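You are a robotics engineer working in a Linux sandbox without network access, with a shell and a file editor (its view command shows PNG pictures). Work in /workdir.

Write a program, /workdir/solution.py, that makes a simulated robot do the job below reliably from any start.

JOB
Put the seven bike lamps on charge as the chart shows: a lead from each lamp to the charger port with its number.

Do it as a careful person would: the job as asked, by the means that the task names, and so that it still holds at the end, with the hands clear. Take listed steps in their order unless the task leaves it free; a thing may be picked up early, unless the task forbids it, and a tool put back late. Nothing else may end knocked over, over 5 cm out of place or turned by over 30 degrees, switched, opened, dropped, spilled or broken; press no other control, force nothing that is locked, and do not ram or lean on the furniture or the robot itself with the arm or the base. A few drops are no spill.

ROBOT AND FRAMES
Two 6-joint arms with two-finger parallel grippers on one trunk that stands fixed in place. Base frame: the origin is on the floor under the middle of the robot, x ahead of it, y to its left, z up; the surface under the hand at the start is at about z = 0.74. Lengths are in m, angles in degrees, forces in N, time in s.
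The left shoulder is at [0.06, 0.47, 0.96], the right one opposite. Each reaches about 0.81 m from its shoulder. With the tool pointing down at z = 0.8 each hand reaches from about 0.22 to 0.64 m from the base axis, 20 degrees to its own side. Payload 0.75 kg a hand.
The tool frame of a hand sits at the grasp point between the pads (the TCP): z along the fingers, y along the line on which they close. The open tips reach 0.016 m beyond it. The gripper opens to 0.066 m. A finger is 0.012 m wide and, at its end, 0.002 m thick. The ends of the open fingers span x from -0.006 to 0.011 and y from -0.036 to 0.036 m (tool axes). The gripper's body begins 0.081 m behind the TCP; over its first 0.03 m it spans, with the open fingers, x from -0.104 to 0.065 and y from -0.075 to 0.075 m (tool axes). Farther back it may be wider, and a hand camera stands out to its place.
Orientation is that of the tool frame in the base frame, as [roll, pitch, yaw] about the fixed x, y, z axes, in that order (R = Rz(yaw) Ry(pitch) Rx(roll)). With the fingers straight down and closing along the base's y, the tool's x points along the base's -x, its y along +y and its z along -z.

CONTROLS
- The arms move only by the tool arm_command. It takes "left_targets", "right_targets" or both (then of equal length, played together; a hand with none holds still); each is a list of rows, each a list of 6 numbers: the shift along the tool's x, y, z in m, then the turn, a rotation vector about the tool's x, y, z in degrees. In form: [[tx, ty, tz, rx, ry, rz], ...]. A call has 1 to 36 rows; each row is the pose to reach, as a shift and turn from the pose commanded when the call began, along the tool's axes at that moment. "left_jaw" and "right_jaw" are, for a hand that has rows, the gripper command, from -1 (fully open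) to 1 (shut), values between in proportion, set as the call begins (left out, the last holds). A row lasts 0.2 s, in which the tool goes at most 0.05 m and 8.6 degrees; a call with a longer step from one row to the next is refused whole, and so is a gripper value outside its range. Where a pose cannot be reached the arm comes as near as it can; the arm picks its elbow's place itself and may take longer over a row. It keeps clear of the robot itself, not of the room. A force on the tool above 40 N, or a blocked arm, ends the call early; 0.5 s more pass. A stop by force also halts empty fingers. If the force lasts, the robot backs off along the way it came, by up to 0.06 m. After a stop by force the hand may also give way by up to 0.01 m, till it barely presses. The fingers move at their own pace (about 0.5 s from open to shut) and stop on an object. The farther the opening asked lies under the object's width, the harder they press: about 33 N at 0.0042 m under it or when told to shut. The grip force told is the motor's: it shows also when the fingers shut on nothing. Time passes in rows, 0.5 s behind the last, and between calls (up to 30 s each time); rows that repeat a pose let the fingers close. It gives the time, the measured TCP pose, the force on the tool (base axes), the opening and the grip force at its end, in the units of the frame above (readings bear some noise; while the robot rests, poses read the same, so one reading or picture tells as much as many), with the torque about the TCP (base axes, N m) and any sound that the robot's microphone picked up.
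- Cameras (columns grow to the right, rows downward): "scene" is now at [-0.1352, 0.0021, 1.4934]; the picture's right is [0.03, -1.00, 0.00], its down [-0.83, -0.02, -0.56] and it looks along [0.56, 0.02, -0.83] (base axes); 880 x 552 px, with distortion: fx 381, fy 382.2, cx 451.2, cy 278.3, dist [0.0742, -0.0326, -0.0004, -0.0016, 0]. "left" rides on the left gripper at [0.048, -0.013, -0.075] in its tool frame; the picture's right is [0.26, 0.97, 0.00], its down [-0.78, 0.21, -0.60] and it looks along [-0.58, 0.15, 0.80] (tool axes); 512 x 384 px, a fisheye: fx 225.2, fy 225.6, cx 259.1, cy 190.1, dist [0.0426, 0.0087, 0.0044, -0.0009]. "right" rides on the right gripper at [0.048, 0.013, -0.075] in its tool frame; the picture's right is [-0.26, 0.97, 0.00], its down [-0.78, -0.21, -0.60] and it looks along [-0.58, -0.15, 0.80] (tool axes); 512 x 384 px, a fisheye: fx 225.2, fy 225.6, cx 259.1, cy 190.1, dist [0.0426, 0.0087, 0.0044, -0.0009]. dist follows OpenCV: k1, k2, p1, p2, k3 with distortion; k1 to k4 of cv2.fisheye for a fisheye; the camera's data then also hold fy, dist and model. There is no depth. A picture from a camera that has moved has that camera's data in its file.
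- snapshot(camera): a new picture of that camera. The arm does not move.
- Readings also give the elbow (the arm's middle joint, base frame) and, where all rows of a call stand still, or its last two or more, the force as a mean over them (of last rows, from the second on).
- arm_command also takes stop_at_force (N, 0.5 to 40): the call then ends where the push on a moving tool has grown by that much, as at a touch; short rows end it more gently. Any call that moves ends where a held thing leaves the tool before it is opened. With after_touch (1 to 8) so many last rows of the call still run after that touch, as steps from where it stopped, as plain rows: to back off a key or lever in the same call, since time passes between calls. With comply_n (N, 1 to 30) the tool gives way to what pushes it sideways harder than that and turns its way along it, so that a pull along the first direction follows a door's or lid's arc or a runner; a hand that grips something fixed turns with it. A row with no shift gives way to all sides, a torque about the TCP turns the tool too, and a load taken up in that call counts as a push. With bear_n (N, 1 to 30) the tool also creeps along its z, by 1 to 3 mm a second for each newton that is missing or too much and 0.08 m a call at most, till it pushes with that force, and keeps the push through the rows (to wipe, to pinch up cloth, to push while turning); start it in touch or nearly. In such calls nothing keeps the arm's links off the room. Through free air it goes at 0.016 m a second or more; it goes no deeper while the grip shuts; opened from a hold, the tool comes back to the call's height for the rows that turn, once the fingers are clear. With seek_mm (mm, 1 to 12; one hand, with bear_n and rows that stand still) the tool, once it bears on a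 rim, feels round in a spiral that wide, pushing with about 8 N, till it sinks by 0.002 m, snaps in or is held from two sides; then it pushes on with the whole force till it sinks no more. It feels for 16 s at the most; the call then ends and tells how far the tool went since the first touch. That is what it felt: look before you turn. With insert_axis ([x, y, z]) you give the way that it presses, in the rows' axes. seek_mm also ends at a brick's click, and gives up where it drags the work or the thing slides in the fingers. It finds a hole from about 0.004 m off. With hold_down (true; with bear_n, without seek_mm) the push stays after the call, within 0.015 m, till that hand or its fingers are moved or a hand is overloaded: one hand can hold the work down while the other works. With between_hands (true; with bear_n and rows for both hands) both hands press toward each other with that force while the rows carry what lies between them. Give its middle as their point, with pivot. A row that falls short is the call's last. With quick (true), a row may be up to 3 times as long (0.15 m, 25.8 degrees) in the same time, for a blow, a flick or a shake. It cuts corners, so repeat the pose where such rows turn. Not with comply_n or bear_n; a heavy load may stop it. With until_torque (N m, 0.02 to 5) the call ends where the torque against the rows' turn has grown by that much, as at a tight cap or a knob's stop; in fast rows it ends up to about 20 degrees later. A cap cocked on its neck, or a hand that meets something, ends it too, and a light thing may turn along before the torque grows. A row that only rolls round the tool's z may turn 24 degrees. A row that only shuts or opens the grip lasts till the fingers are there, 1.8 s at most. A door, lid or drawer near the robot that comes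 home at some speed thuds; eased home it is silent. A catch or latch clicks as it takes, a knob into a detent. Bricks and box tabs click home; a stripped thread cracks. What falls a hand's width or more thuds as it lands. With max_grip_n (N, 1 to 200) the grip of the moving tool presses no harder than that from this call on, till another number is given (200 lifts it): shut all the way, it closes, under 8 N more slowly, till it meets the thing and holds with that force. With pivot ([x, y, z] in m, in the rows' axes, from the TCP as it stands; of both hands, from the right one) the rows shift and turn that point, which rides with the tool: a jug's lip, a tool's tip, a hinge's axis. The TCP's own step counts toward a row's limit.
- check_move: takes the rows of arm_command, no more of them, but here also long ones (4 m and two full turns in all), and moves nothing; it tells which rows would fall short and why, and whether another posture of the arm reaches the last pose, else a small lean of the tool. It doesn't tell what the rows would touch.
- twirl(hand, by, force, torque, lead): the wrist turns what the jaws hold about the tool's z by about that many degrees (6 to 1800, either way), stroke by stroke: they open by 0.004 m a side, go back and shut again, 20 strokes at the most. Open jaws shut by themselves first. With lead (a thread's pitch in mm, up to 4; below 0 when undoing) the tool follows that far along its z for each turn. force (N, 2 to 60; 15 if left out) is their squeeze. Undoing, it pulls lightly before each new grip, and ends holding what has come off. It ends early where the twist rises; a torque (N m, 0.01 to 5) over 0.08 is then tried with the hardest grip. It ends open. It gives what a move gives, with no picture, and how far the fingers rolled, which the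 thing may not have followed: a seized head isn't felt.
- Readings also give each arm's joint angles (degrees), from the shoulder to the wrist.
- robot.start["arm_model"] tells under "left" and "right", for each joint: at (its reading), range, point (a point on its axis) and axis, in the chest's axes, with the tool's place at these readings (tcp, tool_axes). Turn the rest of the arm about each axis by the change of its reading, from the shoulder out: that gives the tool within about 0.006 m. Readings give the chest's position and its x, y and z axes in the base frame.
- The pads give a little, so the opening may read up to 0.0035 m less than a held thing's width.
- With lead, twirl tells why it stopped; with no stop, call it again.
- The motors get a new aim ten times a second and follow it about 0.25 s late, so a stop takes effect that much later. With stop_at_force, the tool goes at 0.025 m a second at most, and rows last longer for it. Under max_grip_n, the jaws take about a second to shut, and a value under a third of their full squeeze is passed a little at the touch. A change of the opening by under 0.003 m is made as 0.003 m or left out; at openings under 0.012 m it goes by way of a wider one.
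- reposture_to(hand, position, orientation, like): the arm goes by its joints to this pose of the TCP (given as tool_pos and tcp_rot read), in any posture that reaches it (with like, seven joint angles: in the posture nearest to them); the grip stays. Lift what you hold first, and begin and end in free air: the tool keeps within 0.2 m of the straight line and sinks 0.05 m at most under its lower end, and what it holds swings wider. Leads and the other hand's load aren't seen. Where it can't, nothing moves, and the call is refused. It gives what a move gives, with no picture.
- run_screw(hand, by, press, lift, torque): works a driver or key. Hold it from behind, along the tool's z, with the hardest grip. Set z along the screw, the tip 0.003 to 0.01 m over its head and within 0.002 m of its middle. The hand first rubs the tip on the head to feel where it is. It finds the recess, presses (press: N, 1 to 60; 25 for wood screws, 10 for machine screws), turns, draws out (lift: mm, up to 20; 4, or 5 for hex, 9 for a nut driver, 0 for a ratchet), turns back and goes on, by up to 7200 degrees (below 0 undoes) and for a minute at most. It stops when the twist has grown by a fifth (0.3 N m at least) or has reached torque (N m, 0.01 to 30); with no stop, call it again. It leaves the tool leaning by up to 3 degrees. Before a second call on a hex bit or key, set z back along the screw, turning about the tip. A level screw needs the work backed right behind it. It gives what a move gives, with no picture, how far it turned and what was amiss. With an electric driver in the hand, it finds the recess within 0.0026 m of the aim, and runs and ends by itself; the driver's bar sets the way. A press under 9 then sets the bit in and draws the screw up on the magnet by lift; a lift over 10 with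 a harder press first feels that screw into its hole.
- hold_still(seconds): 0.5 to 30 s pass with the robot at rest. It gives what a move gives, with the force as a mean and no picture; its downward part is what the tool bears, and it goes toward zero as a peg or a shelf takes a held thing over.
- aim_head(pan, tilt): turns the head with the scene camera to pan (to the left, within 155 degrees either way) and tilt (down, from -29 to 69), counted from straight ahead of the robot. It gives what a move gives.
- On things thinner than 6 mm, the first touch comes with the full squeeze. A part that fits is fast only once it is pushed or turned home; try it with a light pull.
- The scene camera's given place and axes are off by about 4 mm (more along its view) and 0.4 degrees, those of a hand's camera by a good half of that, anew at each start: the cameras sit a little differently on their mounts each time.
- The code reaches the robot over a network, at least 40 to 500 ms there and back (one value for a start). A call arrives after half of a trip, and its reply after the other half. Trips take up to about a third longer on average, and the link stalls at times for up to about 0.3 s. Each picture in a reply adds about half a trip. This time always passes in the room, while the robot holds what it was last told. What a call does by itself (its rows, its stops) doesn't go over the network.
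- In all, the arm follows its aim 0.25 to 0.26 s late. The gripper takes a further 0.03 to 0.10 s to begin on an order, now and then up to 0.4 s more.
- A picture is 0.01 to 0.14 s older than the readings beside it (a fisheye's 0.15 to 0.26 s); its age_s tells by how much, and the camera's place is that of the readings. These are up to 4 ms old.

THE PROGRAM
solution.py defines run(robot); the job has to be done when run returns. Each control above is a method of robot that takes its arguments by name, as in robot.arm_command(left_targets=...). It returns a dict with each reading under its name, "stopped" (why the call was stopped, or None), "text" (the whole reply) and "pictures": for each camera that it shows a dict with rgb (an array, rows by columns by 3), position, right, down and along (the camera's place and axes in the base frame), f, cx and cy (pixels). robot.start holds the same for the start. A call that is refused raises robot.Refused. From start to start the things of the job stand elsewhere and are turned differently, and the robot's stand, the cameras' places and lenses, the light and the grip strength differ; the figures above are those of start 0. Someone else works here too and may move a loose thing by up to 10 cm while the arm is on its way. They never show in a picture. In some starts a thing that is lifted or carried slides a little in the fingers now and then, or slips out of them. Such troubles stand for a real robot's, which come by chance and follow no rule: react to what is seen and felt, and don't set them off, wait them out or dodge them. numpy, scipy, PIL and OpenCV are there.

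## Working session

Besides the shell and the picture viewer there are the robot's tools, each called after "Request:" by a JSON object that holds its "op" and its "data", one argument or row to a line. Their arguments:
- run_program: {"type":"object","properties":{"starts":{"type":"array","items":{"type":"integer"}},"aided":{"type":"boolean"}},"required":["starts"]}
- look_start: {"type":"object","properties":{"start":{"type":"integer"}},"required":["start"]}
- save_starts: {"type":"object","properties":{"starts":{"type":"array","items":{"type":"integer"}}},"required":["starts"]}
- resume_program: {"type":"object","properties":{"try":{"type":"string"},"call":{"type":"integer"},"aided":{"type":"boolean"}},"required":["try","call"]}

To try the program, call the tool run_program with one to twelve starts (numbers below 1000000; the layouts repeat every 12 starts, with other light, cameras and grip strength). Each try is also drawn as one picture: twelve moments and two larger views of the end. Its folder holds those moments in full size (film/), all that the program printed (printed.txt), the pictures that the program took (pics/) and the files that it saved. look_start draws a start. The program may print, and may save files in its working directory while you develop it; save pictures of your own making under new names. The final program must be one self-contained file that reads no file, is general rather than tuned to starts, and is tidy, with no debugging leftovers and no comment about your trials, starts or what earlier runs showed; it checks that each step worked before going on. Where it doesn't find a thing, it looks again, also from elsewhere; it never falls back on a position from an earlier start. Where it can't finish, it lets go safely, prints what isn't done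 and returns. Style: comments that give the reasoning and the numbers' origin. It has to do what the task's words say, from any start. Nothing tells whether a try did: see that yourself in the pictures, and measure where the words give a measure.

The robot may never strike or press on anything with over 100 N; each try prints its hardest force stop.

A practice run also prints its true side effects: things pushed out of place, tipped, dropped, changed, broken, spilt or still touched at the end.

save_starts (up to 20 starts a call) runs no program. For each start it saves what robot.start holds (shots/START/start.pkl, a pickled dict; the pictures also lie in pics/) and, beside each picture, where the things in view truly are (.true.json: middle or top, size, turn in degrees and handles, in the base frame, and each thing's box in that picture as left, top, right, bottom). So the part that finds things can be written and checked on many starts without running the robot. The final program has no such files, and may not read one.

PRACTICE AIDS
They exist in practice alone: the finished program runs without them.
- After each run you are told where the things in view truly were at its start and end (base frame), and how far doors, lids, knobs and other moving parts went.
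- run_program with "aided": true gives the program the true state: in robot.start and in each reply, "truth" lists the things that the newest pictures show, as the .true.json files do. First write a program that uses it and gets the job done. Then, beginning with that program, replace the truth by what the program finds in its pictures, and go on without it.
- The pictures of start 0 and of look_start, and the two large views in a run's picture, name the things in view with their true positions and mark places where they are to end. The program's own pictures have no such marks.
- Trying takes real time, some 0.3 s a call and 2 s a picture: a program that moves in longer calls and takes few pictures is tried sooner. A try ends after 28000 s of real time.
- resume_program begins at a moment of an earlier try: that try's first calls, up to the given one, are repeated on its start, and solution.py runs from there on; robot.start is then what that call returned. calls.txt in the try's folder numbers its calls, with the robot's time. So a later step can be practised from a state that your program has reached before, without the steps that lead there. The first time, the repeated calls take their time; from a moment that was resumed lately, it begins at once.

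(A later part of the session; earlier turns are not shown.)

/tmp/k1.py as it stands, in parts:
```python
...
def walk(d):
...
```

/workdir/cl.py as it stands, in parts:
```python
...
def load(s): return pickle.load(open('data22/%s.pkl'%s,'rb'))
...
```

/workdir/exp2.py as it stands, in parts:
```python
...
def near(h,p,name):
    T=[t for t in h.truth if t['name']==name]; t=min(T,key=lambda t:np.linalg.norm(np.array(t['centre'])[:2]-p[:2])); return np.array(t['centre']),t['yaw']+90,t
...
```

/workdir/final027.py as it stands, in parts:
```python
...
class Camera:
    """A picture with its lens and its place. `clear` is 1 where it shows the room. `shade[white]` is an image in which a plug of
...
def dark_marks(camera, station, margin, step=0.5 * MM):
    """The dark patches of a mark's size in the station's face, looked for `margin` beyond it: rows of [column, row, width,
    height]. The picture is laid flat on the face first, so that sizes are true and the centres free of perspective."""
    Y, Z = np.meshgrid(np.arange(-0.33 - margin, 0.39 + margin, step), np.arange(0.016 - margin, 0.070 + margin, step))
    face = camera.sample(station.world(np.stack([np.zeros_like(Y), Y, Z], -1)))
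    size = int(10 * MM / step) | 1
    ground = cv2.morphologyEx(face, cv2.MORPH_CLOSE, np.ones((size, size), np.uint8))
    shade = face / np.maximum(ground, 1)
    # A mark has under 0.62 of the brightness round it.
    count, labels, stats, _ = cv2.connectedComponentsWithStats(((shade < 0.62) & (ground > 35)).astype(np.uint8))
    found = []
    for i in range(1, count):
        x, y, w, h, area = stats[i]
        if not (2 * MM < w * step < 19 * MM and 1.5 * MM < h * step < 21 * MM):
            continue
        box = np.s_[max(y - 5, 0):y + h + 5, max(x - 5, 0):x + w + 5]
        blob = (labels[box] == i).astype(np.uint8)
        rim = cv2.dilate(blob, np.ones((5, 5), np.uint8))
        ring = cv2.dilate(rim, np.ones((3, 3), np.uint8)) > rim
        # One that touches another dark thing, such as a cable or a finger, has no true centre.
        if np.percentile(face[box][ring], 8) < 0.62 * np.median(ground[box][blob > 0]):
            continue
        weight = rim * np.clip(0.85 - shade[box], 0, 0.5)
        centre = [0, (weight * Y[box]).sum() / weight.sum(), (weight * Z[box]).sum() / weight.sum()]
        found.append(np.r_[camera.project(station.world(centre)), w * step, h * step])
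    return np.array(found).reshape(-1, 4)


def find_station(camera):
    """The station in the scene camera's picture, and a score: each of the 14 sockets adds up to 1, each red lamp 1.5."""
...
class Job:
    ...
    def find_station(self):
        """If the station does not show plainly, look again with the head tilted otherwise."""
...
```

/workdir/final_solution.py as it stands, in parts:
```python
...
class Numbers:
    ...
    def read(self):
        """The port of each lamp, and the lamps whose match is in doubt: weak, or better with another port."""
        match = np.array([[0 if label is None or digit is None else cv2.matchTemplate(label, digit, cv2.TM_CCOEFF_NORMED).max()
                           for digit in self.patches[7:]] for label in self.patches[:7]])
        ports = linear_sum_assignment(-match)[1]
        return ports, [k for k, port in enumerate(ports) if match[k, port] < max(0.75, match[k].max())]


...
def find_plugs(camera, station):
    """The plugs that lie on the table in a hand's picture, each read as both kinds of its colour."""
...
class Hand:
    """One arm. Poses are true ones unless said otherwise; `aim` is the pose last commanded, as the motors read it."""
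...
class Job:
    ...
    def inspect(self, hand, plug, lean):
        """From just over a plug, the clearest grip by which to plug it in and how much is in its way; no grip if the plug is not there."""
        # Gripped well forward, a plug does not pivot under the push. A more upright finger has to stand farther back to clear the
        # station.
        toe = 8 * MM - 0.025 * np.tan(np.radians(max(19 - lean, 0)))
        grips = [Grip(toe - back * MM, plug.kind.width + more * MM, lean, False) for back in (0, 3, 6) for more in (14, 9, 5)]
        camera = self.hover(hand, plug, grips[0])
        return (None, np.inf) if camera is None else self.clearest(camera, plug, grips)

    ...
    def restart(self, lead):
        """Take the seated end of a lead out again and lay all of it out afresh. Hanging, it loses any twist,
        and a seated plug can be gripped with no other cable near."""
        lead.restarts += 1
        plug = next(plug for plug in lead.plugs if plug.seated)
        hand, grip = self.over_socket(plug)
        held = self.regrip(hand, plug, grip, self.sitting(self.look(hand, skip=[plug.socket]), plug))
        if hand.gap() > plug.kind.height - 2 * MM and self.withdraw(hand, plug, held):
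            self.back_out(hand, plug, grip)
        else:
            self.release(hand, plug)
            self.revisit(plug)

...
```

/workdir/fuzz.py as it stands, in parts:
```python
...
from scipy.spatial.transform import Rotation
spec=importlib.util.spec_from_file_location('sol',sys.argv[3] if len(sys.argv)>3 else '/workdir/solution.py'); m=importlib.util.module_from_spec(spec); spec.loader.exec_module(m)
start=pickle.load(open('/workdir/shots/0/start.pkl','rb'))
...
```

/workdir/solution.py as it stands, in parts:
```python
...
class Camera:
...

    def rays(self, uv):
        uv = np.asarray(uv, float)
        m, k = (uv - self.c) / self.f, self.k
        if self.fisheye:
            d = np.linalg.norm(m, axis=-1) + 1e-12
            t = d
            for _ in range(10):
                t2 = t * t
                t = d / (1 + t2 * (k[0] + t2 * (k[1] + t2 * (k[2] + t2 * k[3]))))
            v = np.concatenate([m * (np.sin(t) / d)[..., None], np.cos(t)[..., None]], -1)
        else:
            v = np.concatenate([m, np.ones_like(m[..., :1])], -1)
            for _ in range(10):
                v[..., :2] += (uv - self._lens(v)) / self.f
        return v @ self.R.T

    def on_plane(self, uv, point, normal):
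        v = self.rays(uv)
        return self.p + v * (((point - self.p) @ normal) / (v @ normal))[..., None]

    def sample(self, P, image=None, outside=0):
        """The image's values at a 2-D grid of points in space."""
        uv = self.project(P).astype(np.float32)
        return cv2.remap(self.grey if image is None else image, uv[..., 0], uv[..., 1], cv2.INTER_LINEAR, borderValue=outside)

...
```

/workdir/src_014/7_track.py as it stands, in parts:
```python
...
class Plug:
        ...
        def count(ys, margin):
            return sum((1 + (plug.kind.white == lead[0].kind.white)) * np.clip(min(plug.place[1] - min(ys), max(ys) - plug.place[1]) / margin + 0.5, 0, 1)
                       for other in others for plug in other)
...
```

View /tmp/a.png

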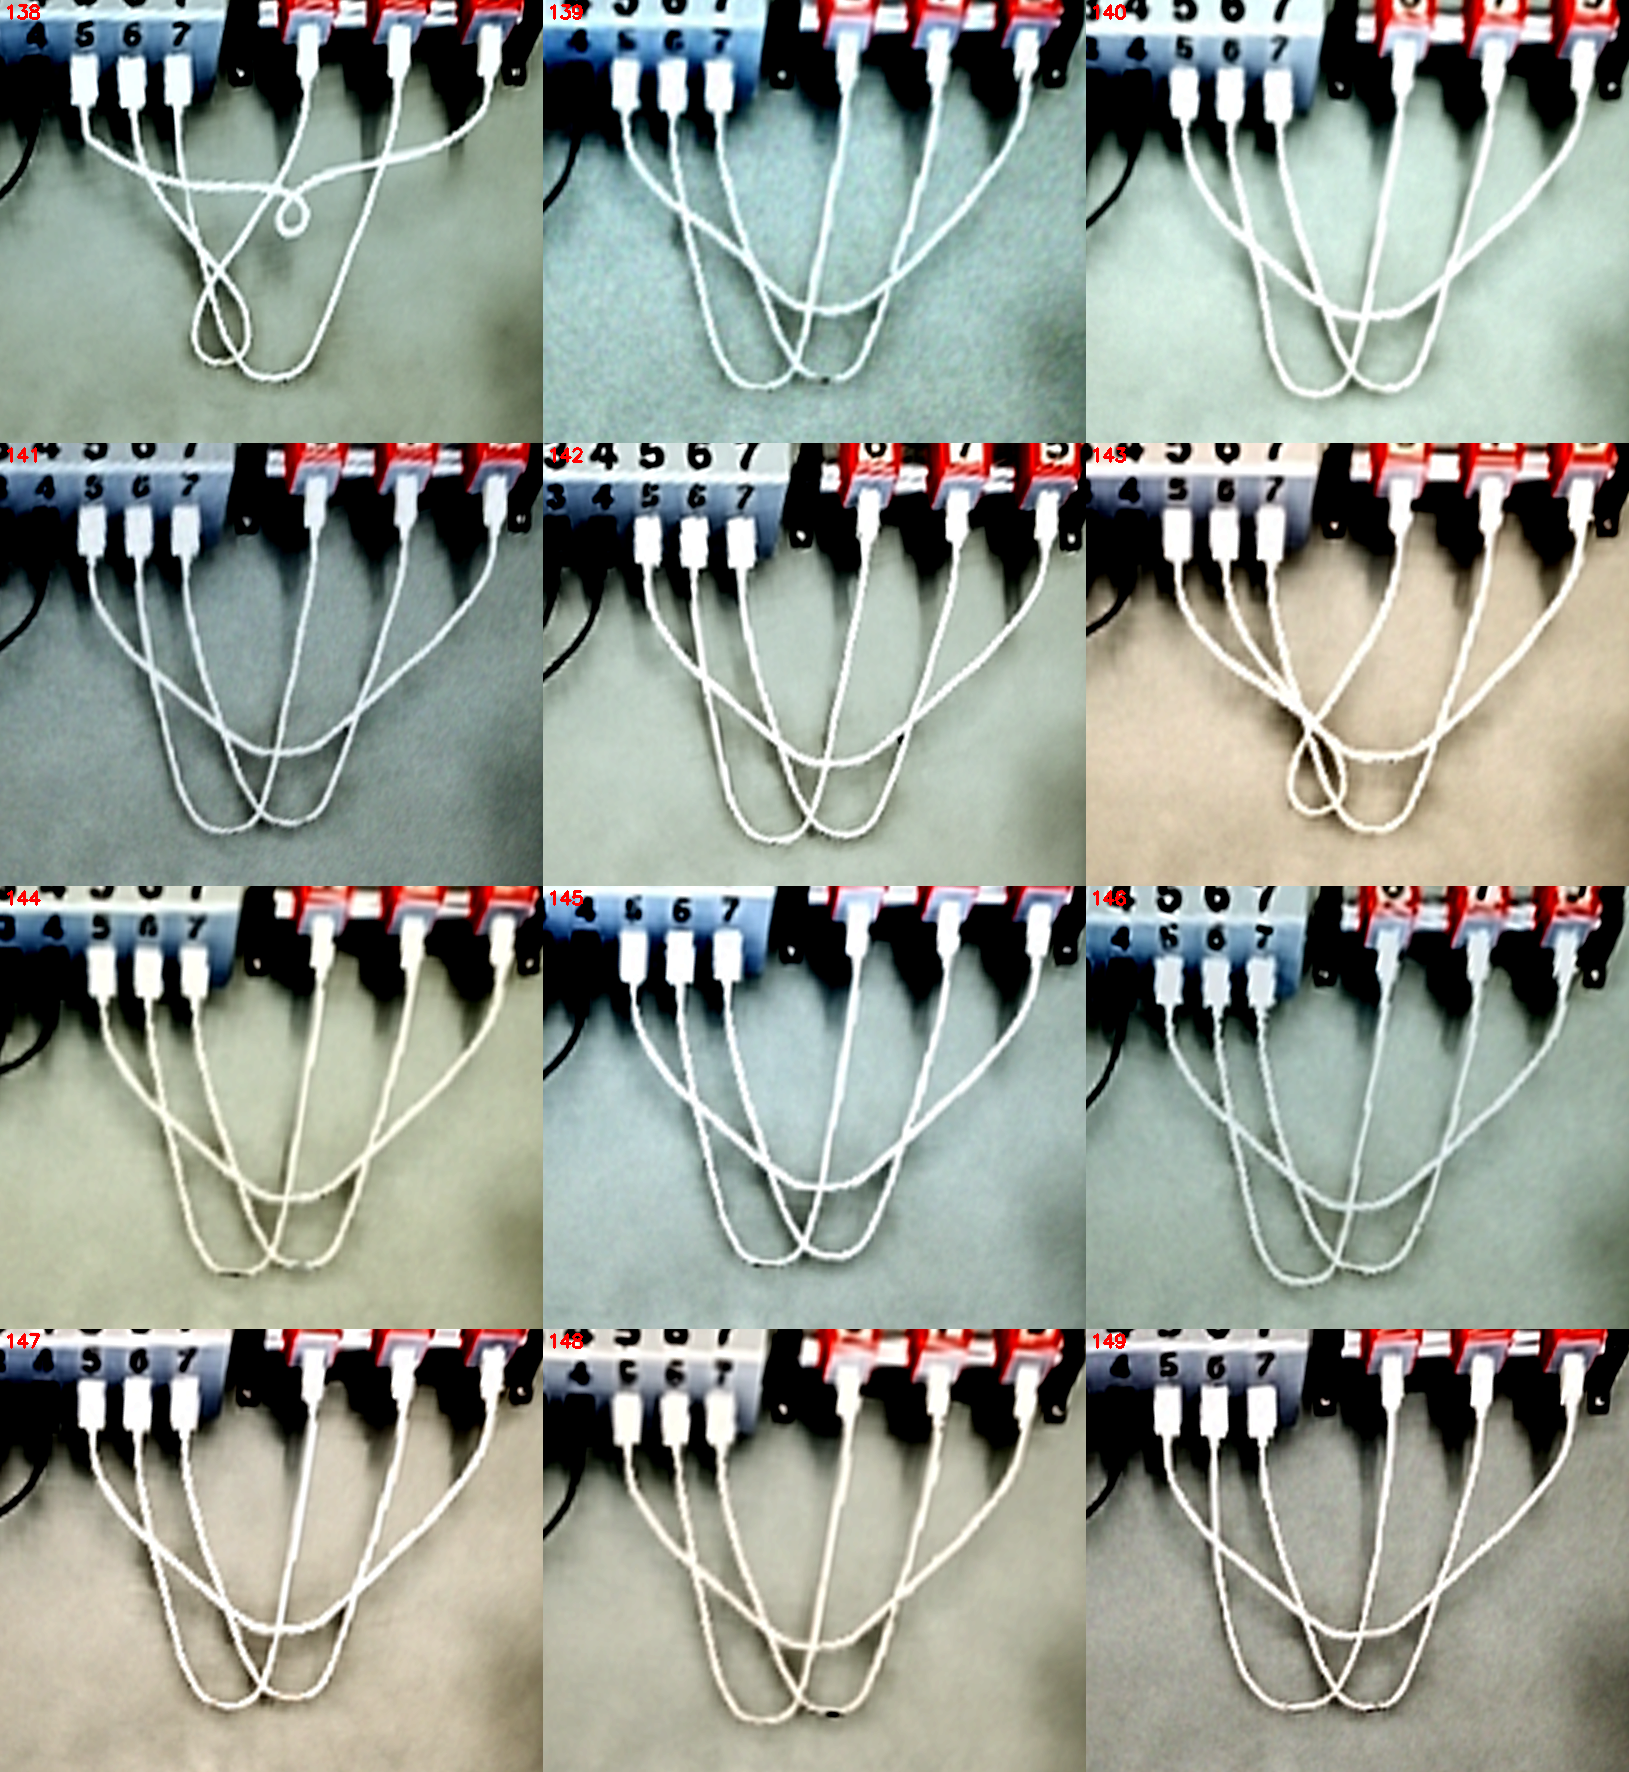

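```bash
cd /workdir; for s in 138 139 142 145 149; do echo "== $s"; grep -n -A22 "CHECK" runs/027_start$s/log.txt | cut -c1-170 | head -30; done; cat build.sh; cat final.py; grep -n "left, right = Hand" -A2 src/*.py; grep -n "held = fit\[0\] if" -B1 -A3 src/*.py; grep -n "found = find_plugs(free" -A3 src/*.py
```

```text
== 138
320: 468 CHECK
321- 470   sitting small flat 13 match 0.94 [ 0.4  0.4 -0.  -1.  -0.8]
322- 470   sitting small flat 12 match 0.94 [ 1.1  0.3  0.  -1.   0.3]
323- 472   sitting small flat 11 match 0.88 [ 1.3 -0.6 -0.  -1.1  0.2]
324- 474   sitting white wide 6 match 0.95 [-0.7 -0.1  0.  -0.8  0.4]
325- 474   sitting white wide 5 match 0.97 [ 0.3 -0.5  0.  -0.9  2.2]
326- 474   sitting white wide 4 match 0.97 [-0.5 -0.1  0.  -0.9  0.4]
327- 476   sitting black wide 3 match 0.70 [ 0.2  0.6  0.  -0.9 -1. ]
328- 476   sitting black wide 2 match 0.74 [ 0.3  0.4  0.  -0.8 -0.6]
329- 476   sitting black wide 1 match 0.63 [ 0.2  0.5  0.1 -1.2 -0.5]
330- 479   sitting black wide 0 match 0.36 [ 0.3 -0.   0.1 -1.  -1.3]
331- 481   sitting round 10 match 0.84 [ 0.   0.4 -0.  -1.   0. ]
332- 481   sitting round 9 match 0.79 [ 0.2  0.4  0.  -1.  -0.8]
333- 483   sitting round 8 match 0.83 [ 0.5  0.2  0.  -1.  -0. ]
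334- 483   sitting round 7 match 0.81 [ 0.1  0.   0.  -1.  -0.3]
335- 483 DOUBTFUL black wide 0
336- 485   sitting black wide 0 match 0.73 [ 0.8  0.4  0.  -1.2 -0. ]
337- 487 END 14 sim 816 real 3911
== 139
361: 499 CHECK
362- 501   sitting small flat 13 match 0.95 [ 0.3  0.7  0.  -1.1 -2.2]
363- 501   sitting small flat 12 match 0.95 [ 0.4  0.4  0.  -0.9 -0.8]
364- 503   sitting small flat 11 match 0.91 [ 0.7  0.6 -0.  -1.1 -1.5]
365- 505   sitting white wide 6 match 0.95 [ 0.4 -0.1  0.  -0.9  0.2]
366- 505   sitting white wide 5 match 0.97 [ 0.3 -0.1  0.  -0.9  0.2]
367- 505   sitting white wide 4 match 0.98 [ 0.6  0.2  0.  -0.9 -0.8]
368- 507   sitting black wide 3 match 0.69 [ 0.1  0.6  0.1 -0.9 -0.7]
369- 507   sitting black wide 2 match 0.73 [ 0.4  0.7  0.1 -0.5 -1. ]
370- 507   sitting black wide 1 match 0.64 [ 0.3  0.9  0.  -0.9 -0.9]
371- 510   sitting black wide 0 match 0.33 [ 0.1 -0.1  0.1 -0.8 -2.3]
372- 512   sitting round 10 match 0.82 [ 0.3  0.4  0.  -1.  -0.3]
373- 512   sitting round 9 match 0.76 [ 0.8  0.5  0.  -0.9 -1. ]
374- 514   sitting round 8 match 0.81 [ 0.4  0.7 -0.  -1.   0.3]
375- 514   sitting round 7 match 0.80 [ 0.3  0.5  0.  -1.   0.1]
376- 514 DOUBTFUL black wide 0
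377- 516   sitting black wide 0 match 0.72 [ 0.8  0.3  0.  -1.  -1.2]
378- 518 END 14 sim 868 real 4596
== 142
319: 453 CHECK
320- 455   sitting small flat 13 match 0.93 [ 0.1  1.9 -0.  -1.5  0.5]
321- 455   sitting small flat 12 match 0.94 [-0.2  1.4  0.  -0.9 -1.3]
322- 457   sitting small flat 11 match 0.90 [ 0.5  0.2  0.  -1.  -1.8]
323- 459   sitting white wide 6 match 0.96 [ 0.5 -0.4  0.  -0.8  1.2]
324- 459   sitting white wide 5 match 0.98 [ 0.6 -0.   0.  -1.  -0.1]
325- 459   sitting white wide 4 match 0.98 [ 0.5  0.2  0.  -0.9 -0.8]
326- 461   sitting black wide 3 match 0.77 [ 0.5  0.3  0.1 -0.6 -0.7]
327- 461   sitting black wide 2 match 0.68 [ 0.1  0.2  0.  -1.1 -0.5]
328- 461   sitting black wide 1 match 0.65 [-0.2  0.2  0.  -1.1  0.3]
329- 464   sitting black wide 0 match 0.35 [ 0.6 -0.1  0.1 -0.9 -2.2]
330- 466   sitting round 10 match 0.84 [ 1.   0.4  0.  -0.9  0.4]
331- 466   sitting round 9 match 0.80 [ 1.2  0.5  0.  -1.  -0.4]
332- 468   sitting round 8 match 0.83 [ 1.1  0.5 -0.  -0.9  0.9]
333- 468   sitting round 7 match 0.82 [ 0.3  0.5  0.  -1.  -0.1]
334- 468 DOUBTFUL black wide 0
335- 470   sitting black wide 0 match 0.74 [ 0.9  0.3  0.1 -0.8 -0.8]
336- 472 END 14 sim 833 real 3876
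== 145
317: 467 CHECK
318- 469   sitting small flat 13 match 0.94 [ 1.3  0.5 -0.  -1.1 -1.5]
319- 469   sitting small flat 12 match 0.95 [ 0.6  0.3 -0.  -1.  -0.3]
320- 471   sitting small flat 11 match 0.92 [ 1.  -0.1  0.  -1.  -0.5]
321- 473   sitting white wide 6 match 0.96 [ 1.5 -0.5  0.  -0.8  2.2]
322- 473   sitting white wide 5 match 0.98 [ 0.9 -0.1  0.  -1.   0.3]
323- 473   sitting white wide 4 match 0.98 [ 0.7  0.1  0.  -0.9 -0.3]
324- 475   sitting black wide 3 match 0.75 [ 0.1  0.5  0.  -1.  -0.8]
325- 475   sitting black wide 2 match 0.73 [ 0.3  0.7  0.  -0.9 -1.3]
326- 475   sitting black wide 1 match 0.64 [ 0.5  0.3  0.  -1.  -0.5]
327- 478   sitting black wide 0 match 0.23 [ 1.7 -0.4  0.1 -1.1 -1.9]
328- 480   sitting round 10 match 0.87 [ 0.3  0.1  0.  -1.  -0. ]
329- 480   sitting round 9 match 0.83 [ 0.4  0.2  0.  -0.9 -0.8]
330- 482   sitting round 8 match 0.86 [ 0.5 -0.1  0.  -1.   0.9]
331- 482   sitting round 7 match 0.85 [ 0.1  0.1  0.  -0.9 -0.1]
332- 482 DOUBTFUL white wide 6
333- 485   sitting white wide 6 match 0.97 [ 1.4 -0.5  0.  -0.9  1.9]
334- 488   regrip gap 17.0 [ 1.5 -0.6  9.8]
335- 489   DRIVE 11 no [-9.2  0.6  0.8] [-15.0, -6.4, -0.5] up -0.2
336- 490   DRIVE 14 no [-9.7  1.1  1. ] [-20.6, -7.0, 1.3] up 0.2
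337- 491   DRIVE 17 no [-10.4   1.2   1.2] [-23.5, -6.7, 0.1] up 0.8
338- 492   DRIVE 20 no [-10.9   1.5   1.2] [-24.8, -7.1, -1.6] up 1.6
339- 493   DRIVE 23 no [-12.3   2.2   1.7] [-25.0, -4.6, -3.5] up 2.3
== 149
411: 600 CHECK
412- 602   sitting small flat 13 match 0.94 [ 0.2  1.3 -0.  -1.1 -1.6]
413- 602   sitting small flat 12 match 0.94 [ 0.3  1.4  0.  -0.8 -1.7]
414- 604   sitting small flat 11 match 0.89 [ 0.9  0.7 -0.  -1.  -0.7]
415- 606   sitting white wide 6 match 0.96 [ 0.9 -0.1  0.  -1.   0.4]
416- 606   sitting white wide 5 match 0.98 [ 0.8  0.1  0.  -1.  -0.5]
417- 606   sitting white wide 4 match 0.98 [ 0.7  0.3  0.  -0.9 -1.1]
418- 608   sitting black wide 3 match 0.66 [ 1.1  1.   0.  -1.1 -3.9]
419- 608   sitting black wide 2 match 0.70 [ 0.8  0.3  0.1 -0.6 -0.5]
420- 608   sitting black wide 1 match 0.62 [ 0.5  0.9  0.1 -0.6 -1.9]
421- 611   sitting black wide 0 match 0.40 [ 0.  -0.7  0.1 -0.9 -0.9]
422- 613   sitting round 10 match 0.88 [ 0.5  0.9 -0.  -0.9  0.1]
423- 613   sitting round 9 match 0.85 [ 1.7  1.1  0.  -1.  -0.2]
424- 615   sitting round 8 match 0.88 [ 0.1  0.4 -0.  -1.   0.3]
425- 615   sitting round 7 match 0.85 [ 1.2  0.7  0.  -0.9 -0. ]
426- 615 DOUBTFUL black wide 3
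427- 617   sitting black wide 3 match 0.68 [ 1.3  1.3  0.1 -0.7 -3.6]
428- 620   regrip gap 17.0 [ 3.2  1.7 11.6]
429- 621   DRIVE 11 no [-8.8  0.4  0.3] [-17.3, 7.7, 5.0] up -0.1
430- 622   DRIVE 14 no [-9.2  0.6  0.5] [-18.8, 4.1, 8.2] up 0.2
431- 623   DRIVE 17 no [-9.5  0.6  0.9] [-18.0, -1.8, 8.7] up 0.5
432- 624    STOP left stopped in row 10 (left hand): the arm was blocked; the commanded pose is now the measured one
433- 624   DRIVE 20 no [-9.8 -0.   1.2] [-0.3, -0.8, 1.7] up 1.2
cd /workdir; cat src/[0-9]*.py | sed -e '/^#DEVLIB/{r devlib.py' -e 'd}' > core.py; cp core.py solution.py
"""core.py -> final/solution.py without the dev lines."""
import re, glob, sys
L=[l for f in sorted(glob.glob('/workdir/src/[0-9]*.py')) for l in open(f).read().rstrip('\n').split('\n')+[''] if '#DEV' not in l]
t=re.sub(r'\n{3,}','\n\n','\n'.join(L)).strip('\n')
blocks=t.split('\n\n'); out=blocks[0]
def top(b): return re.search(r'^(def|class) ',b,re.M) or b.startswith('# ---')
indef=False
for b in blocks[1:]:
    nested=b.startswith(' ')
    out+=('\n\n\n' if not nested and (top(b) or indef) else '\n\n')+b
    if not nested: indef=bool(re.search(r'^(def|class) ',b,re.M))
open(sys.argv[1] if len(sys.argv)>1 else '/workdir/final_solution.py','w').write(out+'\n')
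src/8_job.py:58:        self.hands = left, right = Hand(robot, 'left'), Hand(robot, 'right')
src/8_job.py-59-        self.leads, self.ports, self.refuted, self.beneath = [], None, [], {}
src/8_job.py-60-        X, Y = np.meshgrid(np.arange(0.2, 0.6, 2 * MM), np.arange(-0.5, 0.62, 2 * MM), indexing='ij')
src/8_job.py-531-                fit = wider if wider[1] > (0.5 if fit[1] < 0.35 else max(fit[1] + 0.06, least)) else fit
src/8_job.py:532:        held = fit[0] if fit[1] > 0.5 else held
src/8_job.py-533-        log('  see', self.miss(hand.pose(), plug, held) * 1000, hand.marks, 't', hand.reply['time'])  #DEV
src/8_job.py-534-        return held
src/8_job.py-535-
src/8_job.py:143:        found = find_plugs(free, self.station)
src/8_job.py-144-        log('view', '%.3f %.3f' % (x, y), ' '.join('%s(%.0f,%.0f,%.0f)%.2f' % (k.name[0] + k.name[-1], p[0] * 1e3, p[1] * 1e3, p[2], c) for k, p, c in found if c > 0.6))  #DEV
src/8_job.py-145-        return free, found
src/8_job.py-146-
```

```bash
cd /workdir; python final.py; python - <<'E'
t=open('/workdir/final_solution.py').read()
def sub(a,b):
    global t
    assert t.count(a)==1,(a,t.count(a))
    t=t.replace(a,b)
sub("self.hands = left, right = Hand(","self.hands = Hand(")
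sub("        held = fit[0] if fit[1] > 0.5 else held\n        return held\n","        return fit[0] if fit[1] > 0.5 else held\n")
sub("        found = find_plugs(free, self.station)\n        return free, found\n","        return free, find_plugs(free, self.station)\n")
sub('''        """From just over a plug, the clearest grip by which to plug it in and how much is in its way; no grip if the plug is not there."""''',
    '''        """From just over a plug, the clearest grip by which to plug it in and how much is in its way; no grip if the plug is not
        there."""''')
sub('''        """Take the seated end of a lead out again and lay all of it out afresh. Hanging, it loses any twist,
        and a seated plug can be gripped with no other cable near."""''',
    '''        """Take the seated end of a lead out again and lay all of it out afresh. Hanging, it loses any twist, and a seated plug can
        be gripped with no other cable near."""''')
open('/workdir/solution.py','w').write(t)
open('/workdir/final028.py','w').write(t)
E
diff final027.py solution.py; python -m pyflakes solution.py 2>&1 | head; python -c "import solution; print('imports')"
grep -n -i -E "DEV|log\(|open\(|pickle|truth|trial|batch|run 0|start [0-9]|TODO|imwrite|save" solution.py
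python - <<'E'
import ast,collections,re
src=open('/workdir/solution.py').read()
tree=ast.parse(src)
names=[n.name for n in ast.walk(tree) if isinstance(n,(ast.FunctionDef,ast.ClassDef))]
names+=[t.id for n in tree.body if isinstance(n,ast.Assign) for x in n.targets for t in ast.walk(x) if isinstance(t,ast.Name)]
print('used once:',[n for n in set(names) if len(re.findall(r'\b'+n+r'\b',src))<2])
E
cat fuzz.py | head -20; timeout 500 python fuzz.py 0 2 solution.py 2>&1 | tail -8; cmp solution.py final028.py
```

```text
1159c1159
<         self.hands = left, right = Hand(robot, 'left'), Hand(robot, 'right')
---
>         self.hands = Hand(robot, 'left'), Hand(robot, 'right')
1242,1243c1242
<         found = find_plugs(free, self.station)
<         return free, found
---
>         return free, find_plugs(free, self.station)
1373c1372,1373
<         """From just over a plug, the clearest grip by which to plug it in and how much is in its way; no grip if the plug is not there."""
---
>         """From just over a plug, the clearest grip by which to plug it in and how much is in its way; no grip if the plug is not
>         there."""
1620,1621c1620
<         held = fit[0] if fit[1] > 0.5 else held
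<         return held
---
>         return fit[0] if fit[1] > 0.5 else held
1815,1816c1814,1815
<         """Take the seated end of a lead out again and lay all of it out afresh. Hanging, it loses any twist,
<         and a seated plug can be gripped with no other cable near."""
---
>         """Take the seated end of a lead out again and lay all of it out afresh. Hanging, it loses any twist, and a seated plug can
>         be gripped with no other cable near."""
python3.13: No module named pyflakes
imports
626:    # Standard deviations at the outset, after the errors that the robot's description gives for joints and cameras.
731:                rank = np.where(fits & (d2 < 12), d2 + np.log(np.linalg.det(S))[:, None], np.inf)
used once: ['on_plane']
"""Kinematic mock robot + random perception, to shake coding errors out of the control flow."""
import sys, time, pickle, importlib.util, collections; sys.path.insert(0,'/workdir')
import numpy as np, dev
from scipy.spatial.transform import Rotation
spec=importlib.util.spec_from_file_location('sol',sys.argv[3] if len(sys.argv)>3 else '/workdir/solution.py'); m=importlib.util.module_from_spec(spec); spec.loader.exec_module(m)
start=pickle.load(open('/workdir/shots/0/start.pkl','rb'))
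class Mock:
    Refused=dev.Refused
    def __init__(s,rng,bad):
        s.start=start; s.rng=rng; s.bad=bad; s.r={k:v for k,v in start.items() if k!='pictures'}; s.r['time']=0; s.pose={h:m.read_pose(start,h) for h in ('left','right')}; s.kind=None; s.n=0
    def arm_command(s,**k):
        h='left' if 'left_targets' in k else 'right'; rows=np.array(k[h+'_targets']); assert 1<=len(rows)<=36 and np.isfinite(rows).all()
        prev=np.zeros(6)
        for row in rows:
            assert np.linalg.norm(row[:3]-prev[:3])<=0.05 and np.linalg.norm(m.to_rotvec(m.from_rotvec(prev[3:]).T@m.from_rotvec(row[3:])))<=8.6; prev=row
        p,R=s.pose[h]; p,R=p+R@rows[-1,:3],R@m.from_rotvec(rows[-1,3:]); r=dict(s.r); r.pop('heard',None); r['stopped']=None; s.n+=1
        if h+'_jaw' in k:
            j=k[h+'_jaw']; assert -1<=j<=1; g=(1-j)/2*0.066
            if g==0: g=s.kind.width-0.0012 if s.rng.random()>s.bad*.5 else s.rng.choice([0,0.0024,s.kind.height-0.0012,0.0105,s.kind.width+0.001,0.025])
            r[h+'_finger_gap']=g
All seven lamps are on charge.
seed 0 bad 0 calls 296 sim 604
  cpu 4
Setback: a round plug was not found again
All seven lamps are on charge.
seed 1 bad 0.2 calls 364 sim 745
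  cpu 5
```

```bash
cd /workdir; python - <<'E'
t=open('/workdir/solution.py').read()
a='''    def on_plane(self, uv, point, normal):
        v = self.rays(uv)
        return self.p + v * (((point - self.p) @ normal) / (v @ normal))[..., None]

'''
assert t.count(a)==1
t=t.replace(a,'')
import re
print('rays uses', [m.start() for m in re.finditer(r'\brays\b',t)])
if len(re.findall(r'\brays\b',t))==1:
    i=t.index('    def rays(self, uv):'); j=t.index('    def sample(self, P')
    print(t[i:j]); t=t[:i]+t[j:]
for f in ('solution.py','final028.py'): open('/workdir/'+f,'w').write(t)
import ast
tree=ast.parse(t)
names=[n.name for n in ast.walk(tree) if isinstance(n,(ast.FunctionDef,ast.ClassDef))]
print('used once:',[n for n in set(names) if len(re.findall(r'\b'+n+r'\b',t))<2])
# attributes that are set but never read; names assigned but never loaded
st={n.attr for n in ast.walk(tree) if isinstance(n,ast.Attribute) and isinstance(n.ctx,ast.Store)}
ld={n.attr for n in ast.walk(tree) if isinstance(n,ast.Attribute) and isinstance(n.ctx,ast.Load)}
print('attrs never read',st-ld)
for f in ast.walk(tree):
    if isinstance(f,ast.FunctionDef):
        s={n.id for n in ast.walk(f) if isinstance(n,ast.Name) and isinstance(n.ctx,ast.Store)}|{a.arg for a in f.args.args}
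        l={n.id for n in ast.walk(f) if isinstance(n,ast.Name) and isinstance(n.ctx,ast.Load)}
        if s-l-{'_','self'}: print(f.name,s-l-{'_','self'})
for n in ast.walk(tree):
    if isinstance(n,(ast.Import,ast.ImportFrom)):
        for a in n.names:
            k=a.asname or a.name
            if len(re.findall(r'\b'+k+r'\b',t))<2: print('unused import',k)
E
timeout 500 python fuzz.py 0 3 solution.py 2>&1 | tail -8; wc solution.py
```

```text
rays uses [6674]
    def rays(self, uv):
        uv = np.asarray(uv, float)
        m, k = (uv - self.c) / self.f, self.k
        if self.fisheye:
            d = np.linalg.norm(m, axis=-1) + 1e-12
            t = d
            for _ in range(10):
                t2 = t * t
                t = d / (1 + t2 * (k[0] + t2 * (k[1] + t2 * (k[2] + t2 * k[3]))))
            v = np.concatenate([m * (np.sin(t) / d)[..., None], np.cos(t)[..., None]], -1)
        else:
            v = np.concatenate([m, np.ones_like(m[..., :1])], -1)
            for _ in range(10):
                v[..., :2] += (uv - self._lens(v)) / self.f
        return v @ self.R.T


used once: []
attrs never read set()
dark_marks {'area'}
Setback: a round plug was not found again
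All seven lamps are on charge.
seed 1 bad 0.2 calls 364 sim 745
  cpu 5
Setback: a white wide plug does not lie flat
All seven lamps are on charge.
seed 2 bad 0.5 calls 773 sim 1642
  cpu 10
  2012  15876 114699 solution.py
```

```bash
cd /workdir; sed -i 's/        x, y, w, h, area = stats\[i\]/        x, y, w, h = stats[i, :4]/' solution.py; cp solution.py final028.py; diff final027.py solution.py | grep -c '^[<>]'; python - <<'E'
# the real perception of the final file against that of the last batch, on saved pictures
import pickle, glob, numpy as np, solution as a, final027 as b
for f in sorted(glob.glob('/workdir/shots/*/start.pkl'))[:3]:
    s=pickle.load(open(f,'rb'))
    out=[]
    for m in (a,b):
        cam=m.Camera(s['pictures']['scene']); st,score=m.find_station(cam)
        marks=m.dark_marks(cam,st,0.006)
        plugs=m.find_plugs(m.Camera(s['pictures']['left']),st)
        out.append((np.r_[st.origin,score,marks.ravel(),np.ravel([p.place for p in plugs])]))
    print(f,len(out[0]),np.array_equal(*out))
E
```

```text
37
/workdir/shots/0/start.pkl 183 True
/workdir/shots/1/start.pkl 229 True
/workdir/shots/10/start.pkl 171 True
```

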